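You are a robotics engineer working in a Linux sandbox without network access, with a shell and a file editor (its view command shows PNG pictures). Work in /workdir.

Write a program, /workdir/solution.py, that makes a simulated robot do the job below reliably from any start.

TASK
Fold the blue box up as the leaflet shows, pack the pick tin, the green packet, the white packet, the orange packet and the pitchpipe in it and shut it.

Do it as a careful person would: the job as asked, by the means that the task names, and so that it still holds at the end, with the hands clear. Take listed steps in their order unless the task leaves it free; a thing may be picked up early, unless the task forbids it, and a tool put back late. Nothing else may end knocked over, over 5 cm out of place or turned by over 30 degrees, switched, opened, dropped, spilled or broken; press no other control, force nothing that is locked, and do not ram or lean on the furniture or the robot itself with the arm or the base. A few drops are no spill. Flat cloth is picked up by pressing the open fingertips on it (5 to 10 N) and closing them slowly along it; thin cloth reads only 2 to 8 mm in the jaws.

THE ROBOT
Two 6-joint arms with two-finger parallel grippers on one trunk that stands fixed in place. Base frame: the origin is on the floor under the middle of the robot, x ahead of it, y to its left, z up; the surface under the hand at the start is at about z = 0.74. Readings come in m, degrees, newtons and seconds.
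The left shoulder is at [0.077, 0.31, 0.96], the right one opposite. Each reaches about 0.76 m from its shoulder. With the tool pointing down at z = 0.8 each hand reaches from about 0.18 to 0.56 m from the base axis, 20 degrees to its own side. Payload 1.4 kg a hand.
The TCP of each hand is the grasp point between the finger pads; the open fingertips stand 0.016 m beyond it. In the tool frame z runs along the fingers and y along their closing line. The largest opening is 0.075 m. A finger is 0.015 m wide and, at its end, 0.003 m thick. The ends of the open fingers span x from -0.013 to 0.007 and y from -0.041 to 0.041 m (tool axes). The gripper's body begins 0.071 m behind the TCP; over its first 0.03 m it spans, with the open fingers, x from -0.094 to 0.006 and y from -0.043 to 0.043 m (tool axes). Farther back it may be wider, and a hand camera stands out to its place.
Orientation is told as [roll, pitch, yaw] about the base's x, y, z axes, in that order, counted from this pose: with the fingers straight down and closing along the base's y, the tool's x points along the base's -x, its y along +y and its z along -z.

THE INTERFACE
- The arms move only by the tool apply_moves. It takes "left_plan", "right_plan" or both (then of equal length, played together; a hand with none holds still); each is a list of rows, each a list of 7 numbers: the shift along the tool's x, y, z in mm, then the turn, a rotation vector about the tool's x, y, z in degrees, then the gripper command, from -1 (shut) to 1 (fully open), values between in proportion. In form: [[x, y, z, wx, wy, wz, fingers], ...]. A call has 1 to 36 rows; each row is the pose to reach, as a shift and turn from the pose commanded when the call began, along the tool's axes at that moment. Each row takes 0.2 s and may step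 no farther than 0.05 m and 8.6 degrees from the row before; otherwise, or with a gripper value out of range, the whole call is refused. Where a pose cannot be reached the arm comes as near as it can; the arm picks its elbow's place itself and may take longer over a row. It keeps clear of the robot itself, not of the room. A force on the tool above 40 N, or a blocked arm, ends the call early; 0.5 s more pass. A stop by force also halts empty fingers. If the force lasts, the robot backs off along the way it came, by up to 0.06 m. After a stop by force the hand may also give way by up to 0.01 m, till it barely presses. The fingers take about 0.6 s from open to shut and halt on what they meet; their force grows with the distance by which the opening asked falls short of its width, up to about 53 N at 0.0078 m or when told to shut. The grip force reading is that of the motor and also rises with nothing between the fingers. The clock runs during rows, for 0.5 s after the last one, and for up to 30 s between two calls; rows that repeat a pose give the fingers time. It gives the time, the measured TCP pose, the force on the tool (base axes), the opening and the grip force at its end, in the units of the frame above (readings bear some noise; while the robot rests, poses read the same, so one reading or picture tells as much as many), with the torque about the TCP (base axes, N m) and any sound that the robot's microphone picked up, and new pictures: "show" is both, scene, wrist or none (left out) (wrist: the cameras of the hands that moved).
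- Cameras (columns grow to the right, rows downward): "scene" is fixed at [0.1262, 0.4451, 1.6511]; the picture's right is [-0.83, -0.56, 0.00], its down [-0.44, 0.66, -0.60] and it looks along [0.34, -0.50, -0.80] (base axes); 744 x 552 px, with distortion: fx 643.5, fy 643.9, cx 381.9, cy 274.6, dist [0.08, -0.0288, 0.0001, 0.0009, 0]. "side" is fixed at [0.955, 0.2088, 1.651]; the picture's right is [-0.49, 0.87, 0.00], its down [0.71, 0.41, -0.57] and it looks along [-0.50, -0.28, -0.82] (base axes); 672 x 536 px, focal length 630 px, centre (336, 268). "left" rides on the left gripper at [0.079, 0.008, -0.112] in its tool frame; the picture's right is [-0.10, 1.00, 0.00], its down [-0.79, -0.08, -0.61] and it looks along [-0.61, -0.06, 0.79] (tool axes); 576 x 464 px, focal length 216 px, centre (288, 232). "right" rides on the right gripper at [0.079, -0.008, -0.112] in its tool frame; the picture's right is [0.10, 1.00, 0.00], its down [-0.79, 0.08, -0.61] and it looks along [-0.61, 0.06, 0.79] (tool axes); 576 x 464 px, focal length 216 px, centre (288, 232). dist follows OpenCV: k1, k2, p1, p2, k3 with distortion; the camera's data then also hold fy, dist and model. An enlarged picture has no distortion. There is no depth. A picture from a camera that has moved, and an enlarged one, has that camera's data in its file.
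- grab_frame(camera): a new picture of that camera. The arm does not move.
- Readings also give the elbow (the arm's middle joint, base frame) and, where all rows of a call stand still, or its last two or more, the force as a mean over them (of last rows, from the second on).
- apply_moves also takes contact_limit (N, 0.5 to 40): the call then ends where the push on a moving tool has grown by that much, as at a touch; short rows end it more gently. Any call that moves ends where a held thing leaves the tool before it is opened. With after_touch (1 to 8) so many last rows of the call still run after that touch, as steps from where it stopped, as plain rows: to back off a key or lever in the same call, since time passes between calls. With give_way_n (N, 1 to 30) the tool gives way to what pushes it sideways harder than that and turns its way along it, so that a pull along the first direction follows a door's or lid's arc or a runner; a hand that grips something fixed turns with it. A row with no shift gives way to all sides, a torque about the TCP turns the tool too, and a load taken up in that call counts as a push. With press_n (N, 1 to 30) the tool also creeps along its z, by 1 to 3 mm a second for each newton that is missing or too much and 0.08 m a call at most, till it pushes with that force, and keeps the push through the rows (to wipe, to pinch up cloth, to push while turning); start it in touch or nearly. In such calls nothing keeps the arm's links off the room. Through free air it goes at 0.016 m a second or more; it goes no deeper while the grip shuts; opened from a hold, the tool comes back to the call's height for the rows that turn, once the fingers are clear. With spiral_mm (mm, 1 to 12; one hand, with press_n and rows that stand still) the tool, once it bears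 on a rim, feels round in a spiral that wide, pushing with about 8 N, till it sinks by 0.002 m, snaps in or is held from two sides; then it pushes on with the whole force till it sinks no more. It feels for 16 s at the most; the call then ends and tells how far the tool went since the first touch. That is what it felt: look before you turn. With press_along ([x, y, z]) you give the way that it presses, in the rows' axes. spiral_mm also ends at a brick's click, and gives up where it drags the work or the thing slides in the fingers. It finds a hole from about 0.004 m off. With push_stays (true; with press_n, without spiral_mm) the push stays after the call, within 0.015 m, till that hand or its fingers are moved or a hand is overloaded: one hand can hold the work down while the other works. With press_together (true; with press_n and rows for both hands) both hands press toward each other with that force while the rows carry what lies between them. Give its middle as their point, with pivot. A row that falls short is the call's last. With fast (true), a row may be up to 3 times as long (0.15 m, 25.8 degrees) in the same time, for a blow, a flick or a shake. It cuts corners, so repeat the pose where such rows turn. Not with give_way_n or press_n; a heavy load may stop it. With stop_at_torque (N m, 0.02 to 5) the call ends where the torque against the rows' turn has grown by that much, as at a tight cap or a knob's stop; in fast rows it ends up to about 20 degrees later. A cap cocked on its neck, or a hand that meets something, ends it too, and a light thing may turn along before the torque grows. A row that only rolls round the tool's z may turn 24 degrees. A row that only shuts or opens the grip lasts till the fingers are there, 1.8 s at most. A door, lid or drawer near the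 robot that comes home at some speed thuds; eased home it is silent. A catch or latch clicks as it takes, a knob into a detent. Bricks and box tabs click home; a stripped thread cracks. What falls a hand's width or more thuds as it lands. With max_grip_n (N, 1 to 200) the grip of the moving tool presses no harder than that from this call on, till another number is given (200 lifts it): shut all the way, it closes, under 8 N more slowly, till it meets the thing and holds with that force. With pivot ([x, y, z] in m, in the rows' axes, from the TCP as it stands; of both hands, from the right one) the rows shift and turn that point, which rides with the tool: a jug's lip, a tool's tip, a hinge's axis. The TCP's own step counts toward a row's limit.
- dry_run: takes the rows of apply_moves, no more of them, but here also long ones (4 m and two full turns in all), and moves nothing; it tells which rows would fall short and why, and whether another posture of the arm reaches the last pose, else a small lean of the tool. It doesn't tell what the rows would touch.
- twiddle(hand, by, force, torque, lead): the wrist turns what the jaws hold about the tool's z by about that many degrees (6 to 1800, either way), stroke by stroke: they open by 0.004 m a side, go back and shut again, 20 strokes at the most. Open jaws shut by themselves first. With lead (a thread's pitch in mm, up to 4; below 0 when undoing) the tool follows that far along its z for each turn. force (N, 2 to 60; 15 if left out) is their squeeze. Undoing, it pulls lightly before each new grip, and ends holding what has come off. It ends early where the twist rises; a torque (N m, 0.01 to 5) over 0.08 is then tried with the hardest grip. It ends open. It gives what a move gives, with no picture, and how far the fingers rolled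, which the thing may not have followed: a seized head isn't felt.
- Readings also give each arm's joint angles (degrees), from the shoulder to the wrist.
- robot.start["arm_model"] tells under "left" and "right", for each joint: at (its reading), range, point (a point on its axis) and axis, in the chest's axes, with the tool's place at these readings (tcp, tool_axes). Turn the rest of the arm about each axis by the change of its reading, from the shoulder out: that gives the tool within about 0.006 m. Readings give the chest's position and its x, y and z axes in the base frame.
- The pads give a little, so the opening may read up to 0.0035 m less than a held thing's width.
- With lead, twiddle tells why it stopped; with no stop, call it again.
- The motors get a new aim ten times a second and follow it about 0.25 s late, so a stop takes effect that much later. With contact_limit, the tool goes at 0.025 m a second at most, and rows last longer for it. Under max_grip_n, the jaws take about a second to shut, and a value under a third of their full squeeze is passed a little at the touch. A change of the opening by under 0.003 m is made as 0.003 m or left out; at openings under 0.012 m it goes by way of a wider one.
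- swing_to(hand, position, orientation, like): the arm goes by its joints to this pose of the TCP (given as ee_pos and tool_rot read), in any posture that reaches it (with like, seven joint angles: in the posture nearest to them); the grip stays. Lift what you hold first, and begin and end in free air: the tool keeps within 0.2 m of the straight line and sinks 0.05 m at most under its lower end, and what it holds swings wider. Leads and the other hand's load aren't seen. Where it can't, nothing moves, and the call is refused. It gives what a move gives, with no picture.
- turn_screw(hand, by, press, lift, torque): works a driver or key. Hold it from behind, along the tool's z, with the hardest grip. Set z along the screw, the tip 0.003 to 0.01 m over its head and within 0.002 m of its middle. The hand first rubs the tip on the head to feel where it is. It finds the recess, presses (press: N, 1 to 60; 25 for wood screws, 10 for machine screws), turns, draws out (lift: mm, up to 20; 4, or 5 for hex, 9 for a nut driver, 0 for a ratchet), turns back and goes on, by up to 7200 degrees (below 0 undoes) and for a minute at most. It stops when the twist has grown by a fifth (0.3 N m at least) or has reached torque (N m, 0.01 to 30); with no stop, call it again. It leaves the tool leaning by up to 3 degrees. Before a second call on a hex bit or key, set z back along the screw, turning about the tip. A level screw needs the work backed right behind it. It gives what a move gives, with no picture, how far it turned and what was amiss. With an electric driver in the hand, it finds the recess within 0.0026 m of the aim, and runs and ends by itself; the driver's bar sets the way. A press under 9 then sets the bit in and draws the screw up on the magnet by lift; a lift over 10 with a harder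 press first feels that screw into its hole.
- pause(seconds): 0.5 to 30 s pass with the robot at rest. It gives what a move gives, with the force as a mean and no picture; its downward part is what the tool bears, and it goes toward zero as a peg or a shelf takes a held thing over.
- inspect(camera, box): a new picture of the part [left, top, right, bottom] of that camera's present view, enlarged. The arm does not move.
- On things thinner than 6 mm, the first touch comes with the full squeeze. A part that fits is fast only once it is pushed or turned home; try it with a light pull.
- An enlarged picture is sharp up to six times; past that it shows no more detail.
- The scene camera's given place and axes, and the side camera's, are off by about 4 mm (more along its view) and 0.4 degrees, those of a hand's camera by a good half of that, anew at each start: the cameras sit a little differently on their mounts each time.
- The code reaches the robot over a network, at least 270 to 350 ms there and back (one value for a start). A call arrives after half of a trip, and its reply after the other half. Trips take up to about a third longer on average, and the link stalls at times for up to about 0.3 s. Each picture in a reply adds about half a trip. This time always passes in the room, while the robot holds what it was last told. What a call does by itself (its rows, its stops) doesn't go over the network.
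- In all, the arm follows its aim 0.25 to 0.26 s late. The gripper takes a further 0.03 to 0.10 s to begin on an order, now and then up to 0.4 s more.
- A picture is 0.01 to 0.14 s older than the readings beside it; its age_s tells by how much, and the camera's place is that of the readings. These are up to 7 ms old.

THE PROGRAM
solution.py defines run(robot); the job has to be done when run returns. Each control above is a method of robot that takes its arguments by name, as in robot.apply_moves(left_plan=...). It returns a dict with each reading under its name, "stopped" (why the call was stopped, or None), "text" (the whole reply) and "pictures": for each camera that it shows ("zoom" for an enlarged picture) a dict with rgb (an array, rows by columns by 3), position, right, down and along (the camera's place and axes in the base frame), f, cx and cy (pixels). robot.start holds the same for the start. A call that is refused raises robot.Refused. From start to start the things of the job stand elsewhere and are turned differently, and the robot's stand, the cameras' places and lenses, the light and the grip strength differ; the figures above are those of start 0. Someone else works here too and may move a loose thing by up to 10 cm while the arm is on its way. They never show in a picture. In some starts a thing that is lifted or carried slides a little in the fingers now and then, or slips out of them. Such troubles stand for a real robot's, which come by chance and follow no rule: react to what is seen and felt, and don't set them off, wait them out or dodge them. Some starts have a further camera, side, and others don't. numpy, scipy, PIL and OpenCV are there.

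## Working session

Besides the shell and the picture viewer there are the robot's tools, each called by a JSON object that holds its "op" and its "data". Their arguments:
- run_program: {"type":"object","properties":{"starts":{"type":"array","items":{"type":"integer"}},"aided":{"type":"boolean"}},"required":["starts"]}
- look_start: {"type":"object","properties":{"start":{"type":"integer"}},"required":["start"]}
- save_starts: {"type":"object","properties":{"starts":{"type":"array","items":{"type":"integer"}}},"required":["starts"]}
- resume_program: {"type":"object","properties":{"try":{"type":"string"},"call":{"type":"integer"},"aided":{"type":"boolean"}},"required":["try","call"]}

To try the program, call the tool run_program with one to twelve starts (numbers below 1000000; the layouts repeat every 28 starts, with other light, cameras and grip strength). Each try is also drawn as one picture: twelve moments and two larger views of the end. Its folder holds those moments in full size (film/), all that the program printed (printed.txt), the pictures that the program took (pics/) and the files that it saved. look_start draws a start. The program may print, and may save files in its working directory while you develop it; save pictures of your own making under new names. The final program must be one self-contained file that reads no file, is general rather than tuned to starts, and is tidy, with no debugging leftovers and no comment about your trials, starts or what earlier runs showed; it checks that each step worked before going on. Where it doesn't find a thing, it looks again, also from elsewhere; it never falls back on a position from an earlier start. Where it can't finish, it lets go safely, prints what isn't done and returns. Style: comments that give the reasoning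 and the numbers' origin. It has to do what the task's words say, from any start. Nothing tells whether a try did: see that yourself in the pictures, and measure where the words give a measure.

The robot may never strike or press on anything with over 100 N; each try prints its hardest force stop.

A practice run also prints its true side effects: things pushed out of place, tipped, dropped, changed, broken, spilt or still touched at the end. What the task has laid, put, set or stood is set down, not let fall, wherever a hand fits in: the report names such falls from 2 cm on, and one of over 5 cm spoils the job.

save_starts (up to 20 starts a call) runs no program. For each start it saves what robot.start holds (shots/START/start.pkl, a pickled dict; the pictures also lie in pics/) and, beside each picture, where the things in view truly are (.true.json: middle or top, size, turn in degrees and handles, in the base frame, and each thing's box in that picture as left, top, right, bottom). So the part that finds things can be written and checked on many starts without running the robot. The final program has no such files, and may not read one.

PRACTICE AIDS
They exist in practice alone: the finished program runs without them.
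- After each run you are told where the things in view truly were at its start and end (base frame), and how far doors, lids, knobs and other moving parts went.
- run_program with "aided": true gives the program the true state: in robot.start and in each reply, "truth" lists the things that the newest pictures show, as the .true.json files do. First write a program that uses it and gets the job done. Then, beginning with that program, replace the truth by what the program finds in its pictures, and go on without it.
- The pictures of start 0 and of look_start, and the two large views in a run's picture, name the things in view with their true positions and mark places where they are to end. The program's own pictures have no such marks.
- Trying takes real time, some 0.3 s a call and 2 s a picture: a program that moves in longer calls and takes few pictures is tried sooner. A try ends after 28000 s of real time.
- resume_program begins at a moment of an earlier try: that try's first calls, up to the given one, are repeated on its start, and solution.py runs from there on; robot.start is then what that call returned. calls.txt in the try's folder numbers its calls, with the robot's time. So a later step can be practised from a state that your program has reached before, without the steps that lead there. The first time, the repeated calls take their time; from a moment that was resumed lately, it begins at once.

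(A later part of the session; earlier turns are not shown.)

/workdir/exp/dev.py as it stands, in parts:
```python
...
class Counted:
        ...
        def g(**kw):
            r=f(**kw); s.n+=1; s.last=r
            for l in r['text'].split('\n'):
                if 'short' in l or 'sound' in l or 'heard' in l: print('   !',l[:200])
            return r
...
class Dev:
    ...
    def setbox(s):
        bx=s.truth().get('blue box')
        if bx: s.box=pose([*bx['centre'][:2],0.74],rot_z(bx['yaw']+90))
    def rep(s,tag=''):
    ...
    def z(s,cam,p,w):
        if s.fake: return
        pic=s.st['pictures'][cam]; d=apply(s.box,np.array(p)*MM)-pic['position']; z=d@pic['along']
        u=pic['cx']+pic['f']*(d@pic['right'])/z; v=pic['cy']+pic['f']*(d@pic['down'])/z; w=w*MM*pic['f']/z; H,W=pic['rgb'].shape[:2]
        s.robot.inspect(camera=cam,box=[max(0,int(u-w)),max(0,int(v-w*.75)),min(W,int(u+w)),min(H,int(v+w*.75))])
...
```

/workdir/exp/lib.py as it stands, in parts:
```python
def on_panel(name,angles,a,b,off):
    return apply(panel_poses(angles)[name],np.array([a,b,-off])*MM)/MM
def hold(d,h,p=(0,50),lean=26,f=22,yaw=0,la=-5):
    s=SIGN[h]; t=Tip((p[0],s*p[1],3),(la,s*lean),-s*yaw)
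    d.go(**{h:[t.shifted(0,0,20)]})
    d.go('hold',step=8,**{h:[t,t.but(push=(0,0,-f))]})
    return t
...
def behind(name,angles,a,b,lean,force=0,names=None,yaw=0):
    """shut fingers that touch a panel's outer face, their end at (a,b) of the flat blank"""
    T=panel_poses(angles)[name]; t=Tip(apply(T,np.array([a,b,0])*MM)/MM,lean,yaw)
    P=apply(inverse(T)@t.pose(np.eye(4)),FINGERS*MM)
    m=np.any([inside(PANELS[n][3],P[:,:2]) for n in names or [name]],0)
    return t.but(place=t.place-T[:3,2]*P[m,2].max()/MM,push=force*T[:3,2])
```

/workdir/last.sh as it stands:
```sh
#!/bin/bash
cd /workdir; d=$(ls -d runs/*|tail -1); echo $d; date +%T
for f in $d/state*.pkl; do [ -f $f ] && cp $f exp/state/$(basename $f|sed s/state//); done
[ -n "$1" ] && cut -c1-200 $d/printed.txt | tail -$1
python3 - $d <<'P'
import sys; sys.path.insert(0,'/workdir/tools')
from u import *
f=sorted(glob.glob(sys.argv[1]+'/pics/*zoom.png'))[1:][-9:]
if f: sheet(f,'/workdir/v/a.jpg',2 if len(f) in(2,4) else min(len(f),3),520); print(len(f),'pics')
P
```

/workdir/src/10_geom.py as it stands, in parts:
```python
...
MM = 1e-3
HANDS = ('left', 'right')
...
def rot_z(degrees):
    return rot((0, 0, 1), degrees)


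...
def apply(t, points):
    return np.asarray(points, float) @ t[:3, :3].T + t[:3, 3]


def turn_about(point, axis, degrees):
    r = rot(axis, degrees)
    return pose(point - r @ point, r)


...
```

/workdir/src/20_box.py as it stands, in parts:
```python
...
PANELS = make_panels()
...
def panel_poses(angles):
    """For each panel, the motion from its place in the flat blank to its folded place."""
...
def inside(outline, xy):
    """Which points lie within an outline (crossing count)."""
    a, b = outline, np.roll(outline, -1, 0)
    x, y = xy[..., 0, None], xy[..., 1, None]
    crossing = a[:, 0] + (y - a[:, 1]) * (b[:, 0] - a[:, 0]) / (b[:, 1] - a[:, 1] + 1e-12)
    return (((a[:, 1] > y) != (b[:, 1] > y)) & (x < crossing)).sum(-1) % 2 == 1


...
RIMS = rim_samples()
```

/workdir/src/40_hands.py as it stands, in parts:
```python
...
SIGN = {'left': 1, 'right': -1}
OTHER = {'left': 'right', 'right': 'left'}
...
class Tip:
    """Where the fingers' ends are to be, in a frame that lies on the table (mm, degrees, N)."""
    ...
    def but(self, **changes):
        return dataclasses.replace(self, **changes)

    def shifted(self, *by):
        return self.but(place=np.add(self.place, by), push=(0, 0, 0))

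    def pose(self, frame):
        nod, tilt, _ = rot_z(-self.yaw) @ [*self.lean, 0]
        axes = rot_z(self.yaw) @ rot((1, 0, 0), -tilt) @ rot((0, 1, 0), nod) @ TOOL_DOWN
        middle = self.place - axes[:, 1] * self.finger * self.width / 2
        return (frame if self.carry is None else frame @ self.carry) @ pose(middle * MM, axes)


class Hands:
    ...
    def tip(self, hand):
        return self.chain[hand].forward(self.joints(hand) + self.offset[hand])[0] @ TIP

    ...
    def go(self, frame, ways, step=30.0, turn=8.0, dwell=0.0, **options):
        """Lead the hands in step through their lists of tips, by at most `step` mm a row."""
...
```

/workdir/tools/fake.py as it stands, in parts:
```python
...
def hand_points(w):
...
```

{"op": "resume_program", "data": {"try": "runs/041_start0", "call": 132, "aided": true}}

```text
start 0: the program ran to its end; ended at 337 s after 22 calls; force stops 0; side effects: none; picture: runs/050_start0/film.png
truly, at the start (base frame, m): blue box middle [0.43, -0.06, 0.741], turned -85.0 degrees; pick tin middle [0.619, 0.153, 0.748], turned -83.0 degrees; blue box inside top [0.432, -0.06, 0.743], turned -85.0 degrees; green packet middle [0.54, 0.152, 0.749], turned 97.0 degrees; white packet middle [0.37, 0.199, 0.748], turned 78.0 degrees; orange packet middle [0.446, -0.323, 0.75], turned 163.0 degrees; pitchpipe middle [0.589, -0.294, 0.748], turned -115.0 degrees; hand brush middle [0.405, 0.385, 0.889], turned -88.0 degrees; blue box right front ear middle [0.344, -0.178, 0.741], turned to -0.0 degrees (shut 90.0, open 0.0); blue box wall top middle [0.309, -0.071, 0.741], turned to -0.0 degrees (shut 90.0, open 0.0); blue box inner wall middle [0.282, -0.074, 0.741], turned to 0.0 degrees (shut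 90.0, open 0.0); blue box front wall middle [0.336, -0.069, 0.741], turned to -0.0 degrees (shut 90.0, open 0.0); blue box right side middle [0.441, -0.169, 0.741], turned to 0.0 degrees (shut 90.0, open 0.0); sponge middle [0.402, 0.675, 0.866]; blue box left front ear middle [0.323, 0.041, 0.741], turned to -0.0 degrees (shut 90.0, open 0.0); blue box left side middle [0.42, 0.05, 0.741], turned to 0.0 degrees (shut 90.0, open 0.0)
truly, at the end (base frame, m): blue box middle [0.354, -0.059, 0.741], turned -79.0 degrees; pick tin middle [0.619, 0.153, 0.748], turned -83.0 degrees; blue box inside top [0.356, -0.059, 0.743], turned -79.0 degrees; green packet middle [0.54, 0.152, 0.749], turned 97.0 degrees; white packet middle [0.37, 0.199, 0.748], turned 78.0 degrees; orange packet middle [0.446, -0.323, 0.75], turned 163.0 degrees; pitchpipe middle [0.589, -0.294, 0.748], turned -115.0 degrees; blue box left side middle [0.337, 0.026, 0.765], turned to 88.5 degrees (shut 90.0, open 0.0); blue box right lid wing middle [0.554, -0.121, 0.774], turned to 1.2 degrees (shut 90.0, open 0.0); blue box left back ear middle [0.41, 0.014, 0.766], turned to 87.1 degrees (shut 90.0, open 0.0); blue box right back ear middle [0.433, -0.105, 0.766], turned to 89.9 degrees (shut 90.0, open 0.0); blue box left front ear middle [0.276, -0.016, 0.766], turned to 89.9 degrees (shut 90.0, open 0.0); blue box right side middle [0.371, -0.145, 0.765], turned to 88.6 degrees (shut 90.0, open 0.0); blue box wall top middle [0.287, -0.073, 0.789], turned to 76.5 degrees (shut 90.0, open 0.0); blue box inner wall middle [0.291, -0.072, 0.767], turned to 102.4 degrees (shut 90.0, open 0.0); blue box front wall middle [0.284, -0.073, 0.765], turned to 89.6 degrees (shut 90.0, open 0.0)
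truly, parts that move: blue box right front ear turns from 90 (shut) to 0 (open) degrees: -0 at the start, -0 to -0 on the way, -0 at the end; blue box wall top turns from 90 (shut) to 0 (open) degrees: -0 at the start, -0 to 76.5 on the way, 76.5 at the end; blue box inner wall turns from 90 (shut) to 0 (open) degrees: 0 at the start, 0 to 104 on the way, 102.4 at the end; blue box front wall turns from 90 (shut) to 0 (open) degrees: -0 at the start, -0 to 89.6 on the way, 89.6 at the end; blue box right side turns from 90 (shut) to 0 (open) degrees: 0 at the start, 0 to 89.9 on the way, 88.6 at the end; blue box left front ear turns from 90 (shut) to 0 (open) degrees: -0 at the start, -0 to 89.9 on the way, 89.9 at the end; blue box left side turns from 90 (shut) to 0 (open) degrees: 0 at the start, 0 to 88.9 on the way, 88.5 at the end; blue box left back ear turns from 90 (shut) to 0 (open) degrees: 80.2 at the start, 80.2 to 87.1 on the way, 87.1 at the end
132 start  l(6,153,107)w30F(3,-2,0) box(1,-7,1)2/0 
134 pinch  r(21,-88,19)w2F(-1,0,3)  
135 carry  r(25,-85,23)w2F(2,1,0) box(3,2,6)0/3  inner:103 top:76 back:2
136 42  r(60,-85,54)w2F(-2,-1,7) box(32,3,58)0/52  back:52
137 0  r(23,-85,19)w2F(0,0,6) box(3,2,2)0/0  back:21 lbe:86
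138 free  r(118,-150,90)w0F(-6,1,1) box(3,2,1)0/0 
140 hold  l(-19,-9,-0)w0F(-2,3,28) r(116,-152,90)w0F(-5,1,1)  
[array([166., -88., -13.]), array([160., -76.,  13.]), array([141., -66.,  31.]), array([118., -60.,  38.]), array([ 91., -58.,  41.]), array([ 78., -56.,  42.])]
141 under  l(-19,-9,-0)w0F(-2,3,27) r(166,-97,2)w0F(6,-11,2)  
143 50  l(-19,-6,-0)w0F(-1,2,28) r(146,-76,24)w0F(7,-9,-2) box(0,6,1)5/0  rw:3 back:41
144 90  l(-18,-2,-0)w0F(-2,4,28) r(75,-65,37)w0F(-1,-6,0) box(1,14,1)11/0  rw:5 back:63
146 back  l(-18,-2,-0)w0F(-2,3,29) box(1,14,1)11/0  back:20
147 fork  l(-18,-2,-0)w0F(-2,4,28) r(256,-19,83)w50F(-10,-4,0) box(1,14,1)11/0  rw:1
149 a  l(-17,-2,-0)w0F(-2,3,29) r(222,-20,108)w16F(7,3,0) box(1,14,1)11/0 
150 b  l(-17,-2,-0)w0F(-2,3,28) r(243,-19,37)w6F(-4,-2,2) box(1,14,1)11/0  lid:-3
152 off  l(-17,-3,0)w0F(-2,4,28) box(1,14,1)11/0  back:18
153 end  box(1,14,1)11/0
```

```bash
cd /workdir && ./last.sh
```

```text
runs/050_start0
15:02:12
5 pics
```

View /workdir/v/a.jpg

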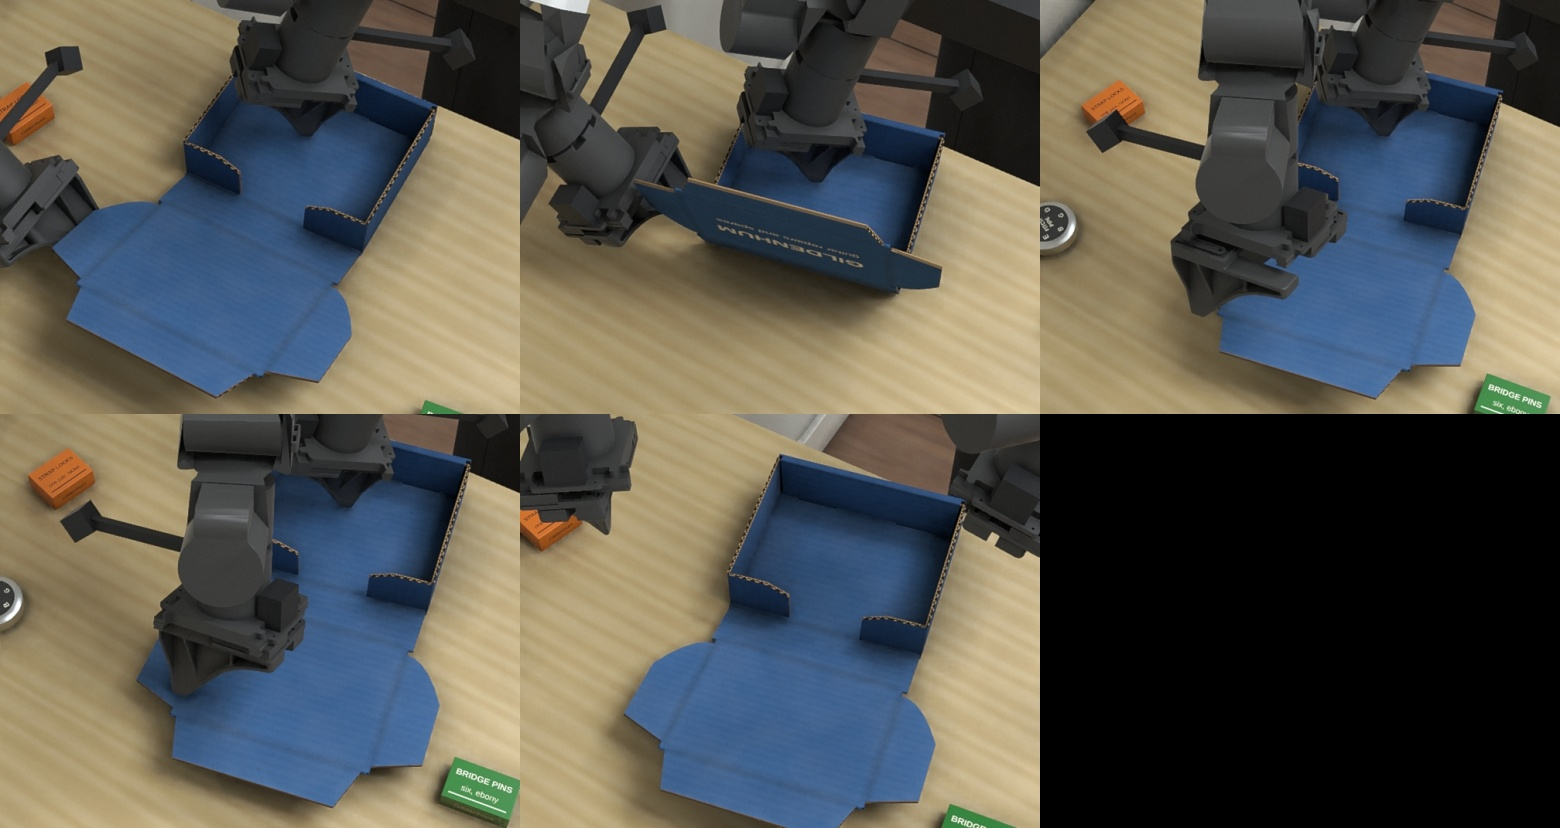

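```bash
cd /workdir
cat > exp/s9.py <<'E'
def fork(back,nod,w,b=-35,e=25,f=0,lid=0,off=3):
    p=on_panel('lid',{'back':back,'lid':lid},251.5-e,b,-off); a=math.radians(back+lid)
    return Tip(p,(nod,-8),90,w,1,(f*math.sin(a),0,-f*math.cos(a)))
def run(robot):
    d=Dev(robot,132); H=d.hands; d.rep('start'); d.setbox()
    t=Tip((22,-86.5,13),(-50,0),0,30)
    d.go(right=[t.shifted(0,0,70),t.shifted(0,0,4)],left=Tip((-20,150,130),(-10,10)))
    t=t.but(width=0)
    d.go('pinch',step=8,dwell=.4,right=[t.but(width=16),t.but(width=8),t])
    def R(tau,dx=0,h=1): return t.but(carry=pose((dx*MM,0,h*MM))@turn_about(np.array([.0715,0,.0015]),(0,1,0),tau))
    d.box=pose((0.35,-0.095,0.74),rot_z(-5))
    d.go('carry',step=20,right=R(8,0,3))
    d.go('90',step=15,turn=6,dwell=3,right=[R(20,-20),R(30,-35),R(45,-55),R(60,-80),R(75,-97),R(90,-113)])
    d.go('0',step=15,turn=6,right=[R(75,-92),R(60,-60,2),R(45,-30,3),R(20,0,3),R(0,0,2),R(0,0,0)])
    r=t.but(width=24)
    d.go('free',right=[r,r.but(lean=(-35,0)).shifted(0,0,20),r.but(lean=(-20,0)).shifted(0,0,70),Tip((80,-170,130),(-20,-10),40)]); d.setbox()
    h=Tip((-25,20,3),(-14,0),-20,60)
    d.go(left=[h.shifted(0,0,90),h.shifted(0,0,20)])
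    d.go('hold',step=8,left=[h,h.but(push=(0,0,-20))]); d.setbox()
    bk=d.seen.get('back',45) if not d.fake else 45; n0=-17
    D=63*math.sin(math.radians(bk+n0))
    def F(back,nod,f=0):
        pl=math.radians(back+nod); s=min(1,(D-25*math.sin(pl))/38.4)
        return fork(back,nod,max(25,38.4*math.sqrt(1-s*s)+25*math.cos(pl)-4),f=f)
    v=fork(bk,n0,72,e=29)
    d.go('fork',right=[v.shifted(-20,-90,45),v.shifted(-12,0,45),v]); d.z('side',(150,0,100),220)
    d.go('a',step=8,right=[F(bk,n0),F(bk-8,n0-3,1)]); d.z('side',(150,0,100),220)
    d.go('b',step=8,right=[F(bk-16,n0-6,2),F(22,n0-10,2)]); d.z('side',(150,0,100),220)
    d.go('c',step=8,right=[F(12,n0-14,3)])
    d.go('d',step=8,dwell=2,right=[fork(10,-28,8,e=8,f=2)]); d.z('side',(150,0,40),220)
    d.go('off',step=15,right=[fork(11,-28,50,e=15),fork(22,-25,50,e=15),fork(22,-25,50,e=15).shifted(-20,0,50),Tip((150,-130,130),(-15,-15),30)])
    d.go('end',left=[h.shifted(0,0,20),h.shifted(0,0,90),Tip((0,140,140),(-10,10))]); d.z('side',(100,0,40),220)
E
./b.sh src/10_geom.py src/20_box.py src/40_hands.py exp/dev.py exp/lib.py exp/s9.py && python3 tools/fake.py "[((.35,-.095,-5),(0,0))]"
```

```text
(0.35, -0.095, -5) (0, 0)
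  5s pinch low:11 
  13s 90 joint:3 
  18s 0 low:11 
  time 46
```

{"op": "resume_program", "data": {"try": "runs/041_start0", "call": 132, "aided": true}}

```text
start 0: the program ran to its end; ended at 327 s after 20 calls; force stops 0; side effects: none; picture: runs/051_start0/film.png
truly, at the start (base frame, m): blue box middle [0.43, -0.06, 0.741], turned -85.0 degrees; pick tin middle [0.619, 0.153, 0.748], turned -83.0 degrees; blue box inside top [0.432, -0.06, 0.743], turned -85.0 degrees; green packet middle [0.54, 0.152, 0.749], turned 97.0 degrees; white packet middle [0.37, 0.199, 0.748], turned 78.0 degrees; orange packet middle [0.446, -0.323, 0.75], turned 163.0 degrees; pitchpipe middle [0.589, -0.294, 0.748], turned -115.0 degrees; hand brush middle [0.405, 0.385, 0.889], turned -88.0 degrees; blue box right front ear middle [0.344, -0.178, 0.741], turned to -0.0 degrees (shut 90.0, open 0.0); blue box wall top middle [0.309, -0.071, 0.741], turned to -0.0 degrees (shut 90.0, open 0.0); blue box inner wall middle [0.282, -0.074, 0.741], turned to 0.0 degrees (shut 90.0, open 0.0); blue box front wall middle [0.336, -0.069, 0.741], turned to -0.0 degrees (shut 90.0, open 0.0); blue box right side middle [0.441, -0.169, 0.741], turned to 0.0 degrees (shut 90.0, open 0.0); sponge middle [0.402, 0.675, 0.866]; blue box left front ear middle [0.323, 0.041, 0.741], turned to -0.0 degrees (shut 90.0, open 0.0); blue box left side middle [0.42, 0.05, 0.741], turned to 0.0 degrees (shut 90.0, open 0.0)
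truly, at the end (base frame, m): blue box middle [0.352, -0.093, 0.741], turned -95.0 degrees; pick tin middle [0.619, 0.153, 0.748], turned -83.0 degrees; blue box inside top [0.354, -0.093, 0.743], turned -95.0 degrees; green packet middle [0.54, 0.152, 0.749], turned 97.0 degrees; white packet middle [0.37, 0.199, 0.748], turned 78.0 degrees; orange packet middle [0.446, -0.323, 0.75], turned 163.0 degrees; pitchpipe middle [0.589, -0.294, 0.748], turned -115.0 degrees; blue box right lid wing middle [0.529, -0.209, 0.76], turned to 0.1 degrees (shut 90.0, open 0.0); blue box left side middle [0.36, -0.007, 0.765], turned to 88.5 degrees (shut 90.0, open 0.0); blue box right back ear middle [0.415, -0.16, 0.766], turned to 89.7 degrees (shut 90.0, open 0.0); blue box left front ear middle [0.289, -0.03, 0.766], turned to 89.9 degrees (shut 90.0, open 0.0); blue box left back ear middle [0.425, -0.039, 0.766], turned to 89.5 degrees (shut 90.0, open 0.0); blue box lid middle [0.535, -0.109, 0.759], turned to -0.3 degrees (shut 90.0, open 0.0); blue box wall top middle [0.284, -0.087, 0.789], turned to 76.4 degrees (shut 90.0, open 0.0); blue box right side middle [0.344, -0.18, 0.765], turned to 88.6 degrees (shut 90.0, open 0.0); blue box back wall middle [0.447, -0.102, 0.745], turned to 9.3 degrees (shut 90.0, open 0.0)
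truly, parts that move: blue box right front ear turns from 90 (shut) to 0 (open) degrees: -0 at the start, -0 to -0 on the way, -0 at the end; blue box wall top turns from 90 (shut) to 0 (open) degrees: -0 at the start, -0 to 76.4 on the way, 76.4 at the end; blue box inner wall turns from 90 (shut) to 0 (open) degrees: 0 at the start, 0 to 104 on the way, 102.5 at the end; blue box front wall turns from 90 (shut) to 0 (open) degrees: -0 at the start, -0 to 89.6 on the way, 89.6 at the end; blue box right side turns from 90 (shut) to 0 (open) degrees: 0 at the start, 0 to 89.9 on the way, 88.6 at the end; blue box left front ear turns from 90 (shut) to 0 (open) degrees: -0 at the start, -0 to 89.9 on the way, 89.9 at the end; blue box left side turns from 90 (shut) to 0 (open) degrees: 0 at the start, 0 to 88.9 on the way, 88.5 at the end; blue box left back ear turns from 90 (shut) to 0 (open) degrees: 80.2 at the start, 80.2 to 89.5 on the way, 89.5 at the end
132 start  l(6,153,107)w30F(3,-2,0) box(1,-7,1)2/0 
134 pinch  r(22,-87,14)w2F(-2,-1,2)  
135 carry  r(27,-84,24)w2F(4,2,-3) box(4,2,14)0/8  top:76 back:4
136 90  r(-31,-87,55)w2F(-2,0,4) box(-46,1,73)1/89  back:89 inner:103
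137 0  r(23,-85,14)w2F(1,-1,2) box(2,2,2)0/0  back:38 lbe:90
138 free  box(2,2,1)0/0 
140 hold  l(-32,22,2)w60F(1,1,28)  
141 fork  l(-32,22,1)w60F(1,3,26) r(222,-35,107)w72F(-4,-2,1)  
143 a  l(-32,22,1)w60F(-1,2,28) r(236,-33,95)w55F(5,2,4)   lid flap:18 lid:3
145 b  l(-32,22,1)w60F(1,2,27) r(246,-32,77)w50F(6,2,0)   lid flap:38
147 c  l(-32,22,1)w60F(0,3,28) r(255,-32,56)w42F(2,-1,3)   lid flap:51
148 d  l(-32,22,1)w60F(0,3,28) r(252,-34,39)w8F(-1,-1,2)   lid flap:95 lid:-0
150 off  l(-32,22,1)w60F(0,3,28)   back:9
151 end
```

```bash
cd /workdir && ./last.sh
```

```text
runs/051_start0
15:06:16
5 pics
```

View /workdir/v/a.jpg

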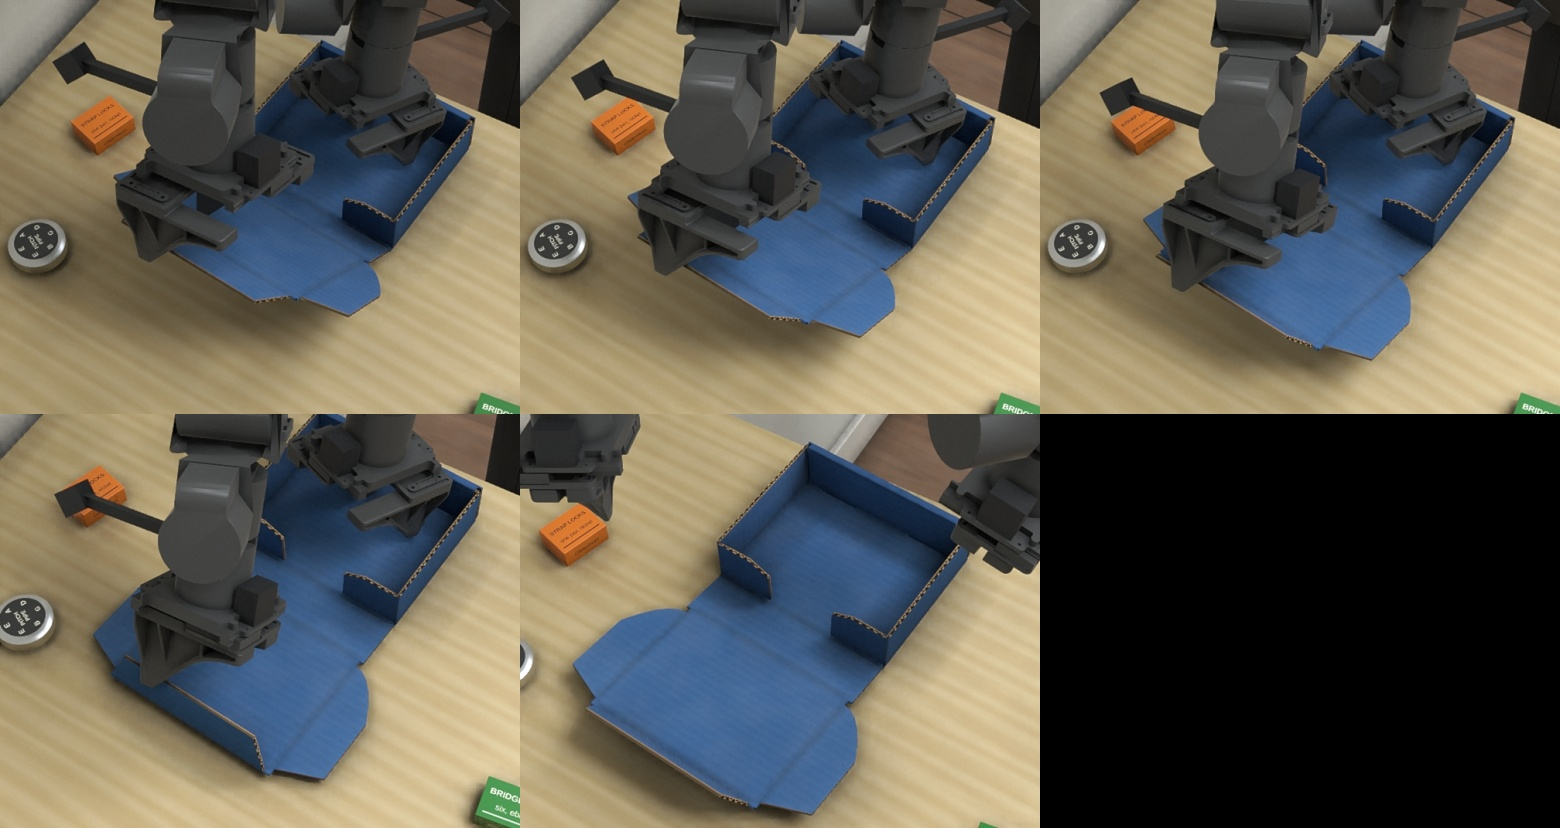

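```bash
cd /workdir
cat > exp/s10.py <<'E'
def wing_way(h):
    s=SIGN[h]; n=h+' wing'
    return [behind(n,{n:th},192,s*(81.8+r),(-24,s*L),f) for th,r,L,f in ((40,25,30,2),(60,27,27,3),(85,28,24,5),(110,29,18,6),(135,30,12,8),(150,30,10,9),(160,30,10,10))]
def run(robot):
    d=Dev(robot,151); H=d.hands; d.setbox(); d.rep('start')
    for w in ('right','left'):
        s=SIGN[w]; o=OTHER[w]; W=wing_way(w)
        t=Tip((192,-s*12,3),(-28,-s*27))
        u=Tip((192,s*114,4),(-24,s*32))
        d.go('up',**{o:t.shifted(0,-s*20,85),w:u.shifted(0,s*20,85)}); d.setbox()
        d.go('under',step=20,**{w:[u.shifted(0,s*22,25),u.shifted(0,s*20,2),u],o:t.shifted(0,0,40)})
        d.go('held',step=8,**{o:[t.shifted(0,0,10),t,t.but(push=(0,0,-22))]}); d.z('side',(190,0,20),150)
        d.go('85',step=8,**{w:W[:3]}); d.go('160',step=8,dwell=3,**{w:W[3:]}); d.z('side',(190,0,20),150)
        d.go('off',step=15,**{w:[W[4].shifted(0,0,3),W[3].shifted(0,0,8),W[2].shifted(0,s*8,20),W[2].shifted(0,s*20,60)]})
        d.go('free',step=15,**{o:[t,t.shifted(0,0,30),t.shifted(0,0,85)]})
    d.go('end',right=Tip((150,-120,130),(-20,-10)),left=Tip((50,150,150),(-15,10))); d.z('side',(130,0,20),200); d.z('scene',(200,0,20),150)
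E
./b.sh src/10_geom.py src/20_box.py src/40_hands.py exp/dev.py exp/lib.py exp/s10.py && python3 tools/fake.py "[((.352,-.093,-5),(0,0))]"
```

```text
(0.352, -0.093, -5) (0, 0)
  time 46
```

{"op": "resume_program", "data": {"try": "runs/051_start0", "call": 151, "aided": true}}

```text
start 0: the program ran to its end; ended at 376 s after 21 calls; force stops 0; side effects: none; picture: runs/052_start0/film.png
truly, at the start (base frame, m): blue box middle [0.43, -0.06, 0.741], turned -85.0 degrees; pick tin middle [0.619, 0.153, 0.748], turned -83.0 degrees; blue box inside top [0.432, -0.06, 0.743], turned -85.0 degrees; green packet middle [0.54, 0.152, 0.749], turned 97.0 degrees; white packet middle [0.37, 0.199, 0.748], turned 78.0 degrees; orange packet middle [0.446, -0.323, 0.75], turned 163.0 degrees; pitchpipe middle [0.589, -0.294, 0.748], turned -115.0 degrees; hand brush middle [0.405, 0.385, 0.889], turned -88.0 degrees; blue box right front ear middle [0.344, -0.178, 0.741], turned to -0.0 degrees (shut 90.0, open 0.0); blue box wall top middle [0.309, -0.071, 0.741], turned to -0.0 degrees (shut 90.0, open 0.0); blue box inner wall middle [0.282, -0.074, 0.741], turned to 0.0 degrees (shut 90.0, open 0.0); blue box front wall middle [0.336, -0.069, 0.741], turned to -0.0 degrees (shut 90.0, open 0.0); blue box right side middle [0.441, -0.169, 0.741], turned to 0.0 degrees (shut 90.0, open 0.0); sponge middle [0.402, 0.675, 0.866]; blue box left front ear middle [0.323, 0.041, 0.741], turned to -0.0 degrees (shut 90.0, open 0.0); blue box left side middle [0.42, 0.05, 0.741], turned to 0.0 degrees (shut 90.0, open 0.0)
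truly, at the end (base frame, m): blue box middle [0.352, -0.093, 0.741], turned -95.0 degrees; pick tin middle [0.619, 0.153, 0.748], turned -83.0 degrees; blue box inside top [0.353, -0.093, 0.743], turned -95.0 degrees; green packet middle [0.54, 0.152, 0.749], turned 97.0 degrees; white packet middle [0.37, 0.199, 0.748], turned 78.0 degrees; orange packet middle [0.446, -0.323, 0.75], turned 163.0 degrees; pitchpipe middle [0.589, -0.294, 0.748], turned -115.0 degrees; blue box right lid wing middle [0.527, -0.206, 0.773], turned to 26.2 degrees (shut 90.0, open 0.0); blue box right back ear middle [0.415, -0.159, 0.766], turned to 89.7 degrees (shut 90.0, open 0.0); blue box left side middle [0.359, -0.006, 0.765], turned to 88.5 degrees (shut 90.0, open 0.0); blue box left back ear middle [0.425, -0.038, 0.766], turned to 89.5 degrees (shut 90.0, open 0.0); blue box lid middle [0.534, -0.108, 0.764], turned to -0.4 degrees (shut 90.0, open 0.0); blue box right side middle [0.344, -0.18, 0.765], turned to 88.5 degrees (shut 90.0, open 0.0); blue box back wall middle [0.446, -0.101, 0.746], turned to 11.8 degrees (shut 90.0, open 0.0); blue box lid flap middle [0.607, -0.114, 0.795], turned to 51.9 degrees (shut 90.0, open 0.0); blue box left lid wing middle [0.54, -0.029, 0.782], turned to 97.8 degrees (shut 90.0, open 0.0)
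truly, parts that move: blue box right front ear turns from 90 (shut) to 0 (open) degrees: -0 at the start, -0 to -0 on the way, -0 at the end; blue box wall top turns from 90 (shut) to 0 (open) degrees: -0 at the start, -0 to 76.4 on the way, 76.4 at the end; blue box inner wall turns from 90 (shut) to 0 (open) degrees: 0 at the start, 0 to 104 on the way, 102.5 at the end; blue box front wall turns from 90 (shut) to 0 (open) degrees: -0 at the start, -0 to 89.6 on the way, 89.6 at the end; blue box right side turns from 90 (shut) to 0 (open) degrees: 0 at the start, 0 to 89.9 on the way, 88.5 at the end; blue box left front ear turns from 90 (shut) to 0 (open) degrees: -0 at the start, -0 to 89.9 on the way, 89.9 at the end; blue box left side turns from 90 (shut) to 0 (open) degrees: 0 at the start, 0 to 88.9 on the way, 88.5 at the end; blue box left back ear turns from 90 (shut) to 0 (open) degrees: 80.2 at the start, 80.2 to 89.5 on the way, 89.5 at the end
151 start   
152 up  l(191,34,86)w0F(-9,4,0) r(192,-134,90)w0F(-1,1,2)   lid flap:52
153 under  l(189,14,41)w0F(-5,3,1) r(192,-115,5)w0F(1,0,2)  
154 held  l(188,14,-6)w0F(-7,8,27) r(192,-118,3)w0F(0,-1,0) box(1,0,15)0/11  rw:9 lw:2
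156 85  l(188,14,-6)w0F(-8,8,28) r(192,-107,22)w0F(0,-13,1) box(1,0,15)0/11  rw:37
157 160  l(188,14,-5)w0F(-8,8,28) r(190,-110,8)w0F(1,-19,7) box(1,0,15)0/11  rw:16
159 off  l(188,14,-5)w0F(-8,8,28) r(191,-109,86)w0F(1,0,-2) box(1,0,15)0/11  rw:26
160 free  l(191,12,83)w0F(-5,4,-1) r(192,-109,87)w0F(0,1,-1)   back:11
161 up  l(189,135,85)w0F(4,-1,0) r(190,-31,89)w0F(-2,0,2)  
162 under  l(190,114,3)w0F(-7,2,3) r(190,-11,44)w0F(0,-1,1)  
163 held  l(192,117,2)w0F(-4,2,1) r(190,-13,0)w0F(-7,-5,27) box(1,0,16)0/12  lw:14
165 85  l(190,105,22)w0F(-2,11,2) r(190,-13,0)w0F(-6,-5,26) box(1,0,16)0/12  lw:41
166 160  l(190,54,9)w0F(-2,4,4) r(190,-12,0)w0F(-6,-6,26) box(1,0,16)0/12  lw:170
168 off  l(191,110,84)w0F(1,0,-2) r(190,-12,0)w0F(-6,-5,27) box(1,0,16)0/12  lw:98
169 free  l(191,110,85)w0F(0,0,-2) r(192,-11,86)w0F(0,0,-2)  
170 end
```

```bash
cd /workdir && ./last.sh
```

```text
runs/052_start0
15:11:05
5 pics
```

View /workdir/v/a.jpg

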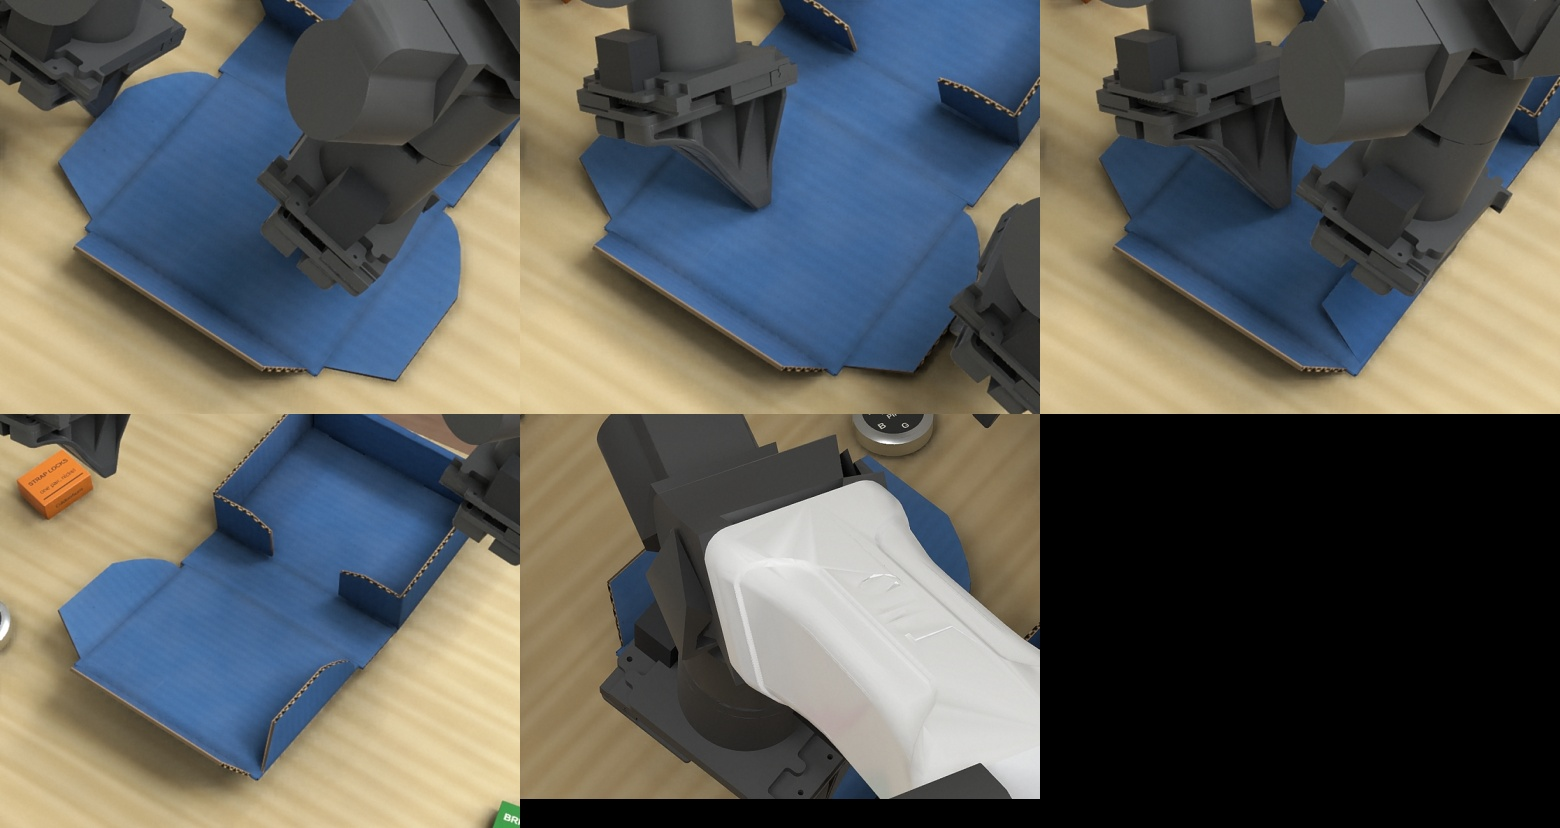

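```bash
cd /workdir
cat > exp/s11.py <<'E'
def wing_way(h,d0=10):
    s=SIGN[h]; n=h+' wing'
    return [behind(n,{n:th},192,s*(120.3-d0*math.sin(math.radians(min(90,L+th)))),(-24,s*L),f) for th,L,f in ((30,30,2),(45,30,3),(65,28,4),(85,24,5),(110,18,6),(135,12,8),(150,10,9),(160,10,10))]
def hook(bk,ld,fl,r,nod,f=1.5,b=-15,L=-12):
    return behind('flap',{'back':bk,'lid':ld,'flap':fl},251.5+r,b,(nod,L),f,yaw=90)
def run(robot):
    d=Dev(robot,170); H=d.hands; d.setbox(); d.rep('start')
    w='right'; s=SIGN[w]; o=OTHER[w]; W=wing_way(w)
    t=Tip((192,-s*12,3),(-28,-s*27)); u=W[0].shifted(0,s*12,0)
    d.go('up',**{o:t.shifted(0,-s*20,85),w:u.shifted(0,s*10,85)})
    d.go('held',step=15,**{o:[t.shifted(0,0,40),t.shifted(0,0,10),t,t.but(push=(0,0,-22))],w:u.shifted(0,s*5,10)})
    d.go('85',step=8,**{w:[u]+W[:4]}); d.go('160',step=8,dwell=3,**{w:W[4:]})
    d.go('off',step=15,**{w:[W[5].shifted(0,0,3),W[4].shifted(0,0,8),W[3].shifted(0,s*8,20),W[3].shifted(0,s*20,60)]})
    d.go('free',step=15,**{o:[t,t.shifted(0,0,30),t.shifted(0,0,85)]}); d.setbox()
    # close
    h=Tip((-68,0,50),(-12,22),-70)
    K=[hook(12,0,54,22,-24,0),hook(30,8,60,22,-24),hook(50,18,64,22,-24),hook(70,25,66,22,-24),hook(85,30,68,22,-26),hook(90,42,70,22,-30),hook(90,52,74,22,-32,2)]
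    print([k.place.round() for k in K])
    d.go('over',left=[Tip((60,120,130),(-15,20),-40),h.shifted(0,0,30)],right=[Tip((200,-100,110),(-24,-12),45),K[0].shifted(5,0,50)])
    d.go('held',step=8,left=[h,h.but(push=(0,0,-12))],right=[K[0].shifted(12,0,20),K[0].shifted(8,0,0)]); d.z('side',(100,0,40),220)
    d.go('k2',step=15,right=K[:3]); d.z('side',(100,0,80),220)
    d.go('k4',step=15,right=K[3:5]); d.z('side',(20,0,80),200)
    d.go('k6',step=12,right=K[5:7]); d.z('side',(0,0,60),170); d.w('left')
E
./b.sh src/10_geom.py src/20_box.py src/40_hands.py exp/dev.py exp/lib.py exp/s11.py && python3 tools/fake.py "[((.352,-.093,-5),(0,0))]"
```

```text
(0.352, -0.093, -5) (0, 0)
[array([287., -15.,  46.]), array([226., -15., 130.]), array([140., -15., 180.]), array([ 57., -15., 189.]), array([ -3., -15., 171.]), array([-39., -15., 142.]), array([-52., -15., 120.])]
  33s k4 hands:1 [l arm r body at [-88  37 271]]
  36s k6 hands:1 [l body r finger at [-49   6 169]]
  time 36
```

```bash
cd /workdir && cat > tools/cl.py <<'E'
"""clearance between a Tip's hand and the box's panels, in the box frame"""
import sys; sys.path.insert(0,'/workdir/tools')
from fake import *
TRAY={'front':90,'top':80,'inner':98,**{f'{s} {p}':90 for s in HANDS for p in('side','front ear','back ear')},'left wing':96,'right wing':96}
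def cloud(angles,names=None):
    P=[]
    for n,t in panel_poses(angles).items():
        if names and n not in names: continue
        o=PANELS[n][3]; g=np.stack(np.meshgrid(*[np.arange(o[:,k].min(),o[:,k].max(),.004) for k in(0,1)]),-1).reshape(-1,2); g=g[inside(o,g)]
        P.append(apply(t,np.vstack([np.c_[g,np.full(len(g),.0015)],RIMS[n][0]])))
    return np.vstack(P)
def clear(tip,angles,names=None,skip=0):
    P=hand_points(tip.width); P=P[P[:,2]<=-skip*MM]
    return round(cKDTree(cloud({**TRAY,**angles},names)).query(apply(tip.pose(np.eye(4)),P))[0].min()*1000)
E
sed -i 's/h=Tip((-68,0,50),(-12,22),-70)/h=Tip((-68,45,50),(-28,36),-62)/; s/b=-15,L=-12/b=-30,L=-16/' exp/s11.py && ./b.sh src/10_geom.py src/20_box.py src/40_hands.py exp/dev.py exp/lib.py exp/s11.py && python3 tools/fake.py "[((.352,-.093,-5),(0,0))]" && python3 - <<'E'
import sys; sys.path.insert(0,'/workdir/tools')
from cl import *
for h in (Tip((-68,45,50),(-28,36),-62),Tip((-68,45,50),(-28,36),-100),Tip((-68,55,50),(-35,40),-90)):
  print([clear(h,dict(back=b,lid=l,flap=f),['lid','flap','left wing']) for b,l,f in((85,30,68),(90,42,70),(90,52,74),(90,60,80),(90,66,100),(90,80,95))])
E
```

```text
(0.352, -0.093, -5) (0, 0)
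[array([288., -30.,  45.]), array([226., -30., 130.]), array([140., -30., 180.]), array([ 57., -30., 189.]), array([ -3., -30., 172.]), array([-39., -30., 142.]), array([-53., -30., 120.])]
  36s k6 hands:15 [l body r body at [-148   37  187]]
  time 36
[26, 9, 2, 3, 6, 4]
[58, 23, 17, 8, 10, 3]
[69, 37, 24, 14, 13, 3]
```

```bash
cd /workdir && sed -i 's/h=Tip((-68,45,50),(-28,36),-62)/h=Tip((-68,55,50),(-33,40),-80)/; s/b=-30,L=-16/b=-35,L=-18/' exp/s11.py && ./b.sh src/10_geom.py src/20_box.py src/40_hands.py exp/dev.py exp/lib.py exp/s11.py && python3 tools/fake.py "[((.352,-.093,-5),(0,0))]"
```

```text
(0.352, -0.093, -5) (0, 0)
[array([289., -35.,  44.]), array([226., -35., 130.]), array([140., -35., 180.]), array([ 57., -35., 190.]), array([ -3., -35., 172.]), array([-39., -35., 143.]), array([-53., -35., 120.])]
  time 36
```

{"op": "resume_program", "data": {"try": "runs/052_start0", "call": 170, "aided": true}}

```text
start 0: the program ran to its end; ended at 414 s after 16 calls; force stops 0; side effects: spares box roll is still touched; spares box flap is still touched; picture: runs/053_start0/film.png
truly, at the start (base frame, m): blue box middle [0.43, -0.06, 0.741], turned -85.0 degrees; pick tin middle [0.619, 0.153, 0.748], turned -83.0 degrees; blue box inside top [0.432, -0.06, 0.743], turned -85.0 degrees; green packet middle [0.54, 0.152, 0.749], turned 97.0 degrees; white packet middle [0.37, 0.199, 0.748], turned 78.0 degrees; orange packet middle [0.446, -0.323, 0.75], turned 163.0 degrees; pitchpipe middle [0.589, -0.294, 0.748], turned -115.0 degrees; hand brush middle [0.405, 0.385, 0.889], turned -88.0 degrees; blue box right front ear middle [0.344, -0.178, 0.741], turned to -0.0 degrees (shut 90.0, open 0.0); blue box wall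 top middle [0.309, -0.071, 0.741], turned to -0.0 degrees (shut 90.0, open 0.0); blue box inner wall middle [0.282, -0.074, 0.741], turned to 0.0 degrees (shut 90.0, open 0.0); blue box front wall middle [0.336, -0.069, 0.741], turned to -0.0 degrees (shut 90.0, open 0.0); blue box right side middle [0.441, -0.169, 0.741], turned to 0.0 degrees (shut 90.0, open 0.0); sponge middle [0.402, 0.675, 0.866]; blue box left front ear middle [0.323, 0.041, 0.741], turned to -0.0 degrees (shut 90.0, open 0.0); blue box left side middle [0.42, 0.05, 0.741], turned to 0.0 degrees (shut 90.0, open 0.0)
truly, at the end (base frame, m): blue box middle [0.357, -0.098, 0.741], turned -94.0 degrees; pick tin middle [0.619, 0.153, 0.748], turned -83.0 degrees; blue box inside top [0.359, -0.099, 0.743], turned -94.0 degrees; green packet middle [0.54, 0.152, 0.749], turned 97.0 degrees; white packet middle [0.37, 0.199, 0.748], turned 78.0 degrees; orange packet middle [0.446, -0.323, 0.75], turned 163.0 degrees; pitchpipe middle [0.589, -0.294, 0.748], turned -115.0 degrees; blue box lid flap middle [0.305, -0.095, 0.862], turned to 61.4 degrees (shut 90.0, open 0.0); blue box left front ear middle [0.293, -0.036, 0.766], turned to 90.4 degrees (shut 90.0, open 0.0); blue box wall top middle [0.289, -0.093, 0.789], turned to 79.8 degrees (shut 90.0, open 0.0); blue box front wall middle [0.285, -0.093, 0.765], turned to 90.0 degrees (shut 90.0, open 0.0); blue box inner wall middle [0.293, -0.094, 0.766], turned to 99.2 degrees (shut 90.0, open 0.0); blue box left lid wing middle [0.368, -0.019, 0.817], turned to 97.7 degrees (shut 90.0, open 0.0); blue box left side middle [0.363, -0.012, 0.765], turned to 88.7 degrees (shut 90.0, open 0.0); blue box lid middle [0.375, -0.1, 0.829],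 turned to 51.7 degrees (shut 90.0, open 0.0); blue box right lid wing middle [0.356, -0.18, 0.817], turned to 91.4 degrees (shut 90.0, open 0.0)
truly, parts that move: blue box right front ear turns from 90 (shut) to 0 (open) degrees: -0 at the start, -0 to -0 on the way, -0 at the end; blue box wall top turns from 90 (shut) to 0 (open) degrees: -0 at the start, -0 to 79.8 on the way, 79.8 at the end; blue box inner wall turns from 90 (shut) to 0 (open) degrees: 0 at the start, 0 to 102.5 on the way, 99.2 at the end; blue box front wall turns from 90 (shut) to 0 (open) degrees: -0 at the start, -0 to 90.1 on the way, 90 at the end; blue box right side turns from 90 (shut) to 0 (open) degrees: 0 at the start, 0 to 88.7 on the way, 88.7 at the end; blue box left front ear turns from 90 (shut) to 0 (open) degrees: -0 at the start, -0 to 90.4 on the way, 90.4 at the end; blue box left side turns from 90 (shut) to 0 (open) degrees: 0 at the start, 0 to 88.7 on the way, 88.7 at the end; blue box right lid wing turns from 90 (shut) to 0 (open) degrees: 0.1 at the start, 0.1 to 160.8 on the way, 91.4 at the end
170 start   
171 up  l(190,32,86)w0F(0,0,1) r(191,-137,92)w0F(-2,1,2)  
172 held  l(186,15,-5)w0F(-8,8,29) r(191,-132,17)w0F(2,0,1) box(1,0,16)0/12 
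173 85  l(186,16,-6)w0F(-8,8,28) r(191,-87,30)w0F(0,-6,0) box(1,0,16)0/12  rw:77
174 160  l(186,15,-6)w0F(-8,7,28) r(190,-55,13)w0F(2,-2,4) box(2,0,16)0/12  rw:161
175 off  l(186,15,-6)w0F(-9,7,29) r(192,-110,87)w0F(-1,0,-2) box(2,0,16)0/12  rw:92
176 free  l(191,12,82)w0F(0,1,-2) r(192,-110,87)w0F(0,0,-2)  
[array([289., -35.,  44.]), array([226., -35., 130.]), array([140., -35., 180.]), array([ 57., -35., 190.]), array([ -3., -35., 172.]), array([-39., -35., 143.]), array([-53., -35., 120.])]
177 over  l(-70,56,79)w0F(-1,2,2) r(295,-36,95)w0F(-9,-2,0)  
178 held  l(-66,53,53)w0F(-5,4,12) r(297,-36,46)w0F(-1,0,1) box(4,-4,1)1/0  top:78 inner:101
180 k2  l(-67,53,53)w0F(-2,2,12) box(4,-4,1)1/0  lid flap:57 lid:6
182 k4  l(-67,53,53)w0F(-2,2,11) box(4,-4,2)1/0  top:80 inner:99 lid:26
184 k6  l(-67,53,53)w0F(-1,1,10) box(4,-4,1)1/0  lid flap:61 lid:52
```

```bash
cd /workdir && ./last.sh
```

```text
runs/053_start0
15:15:45
4 pics
```

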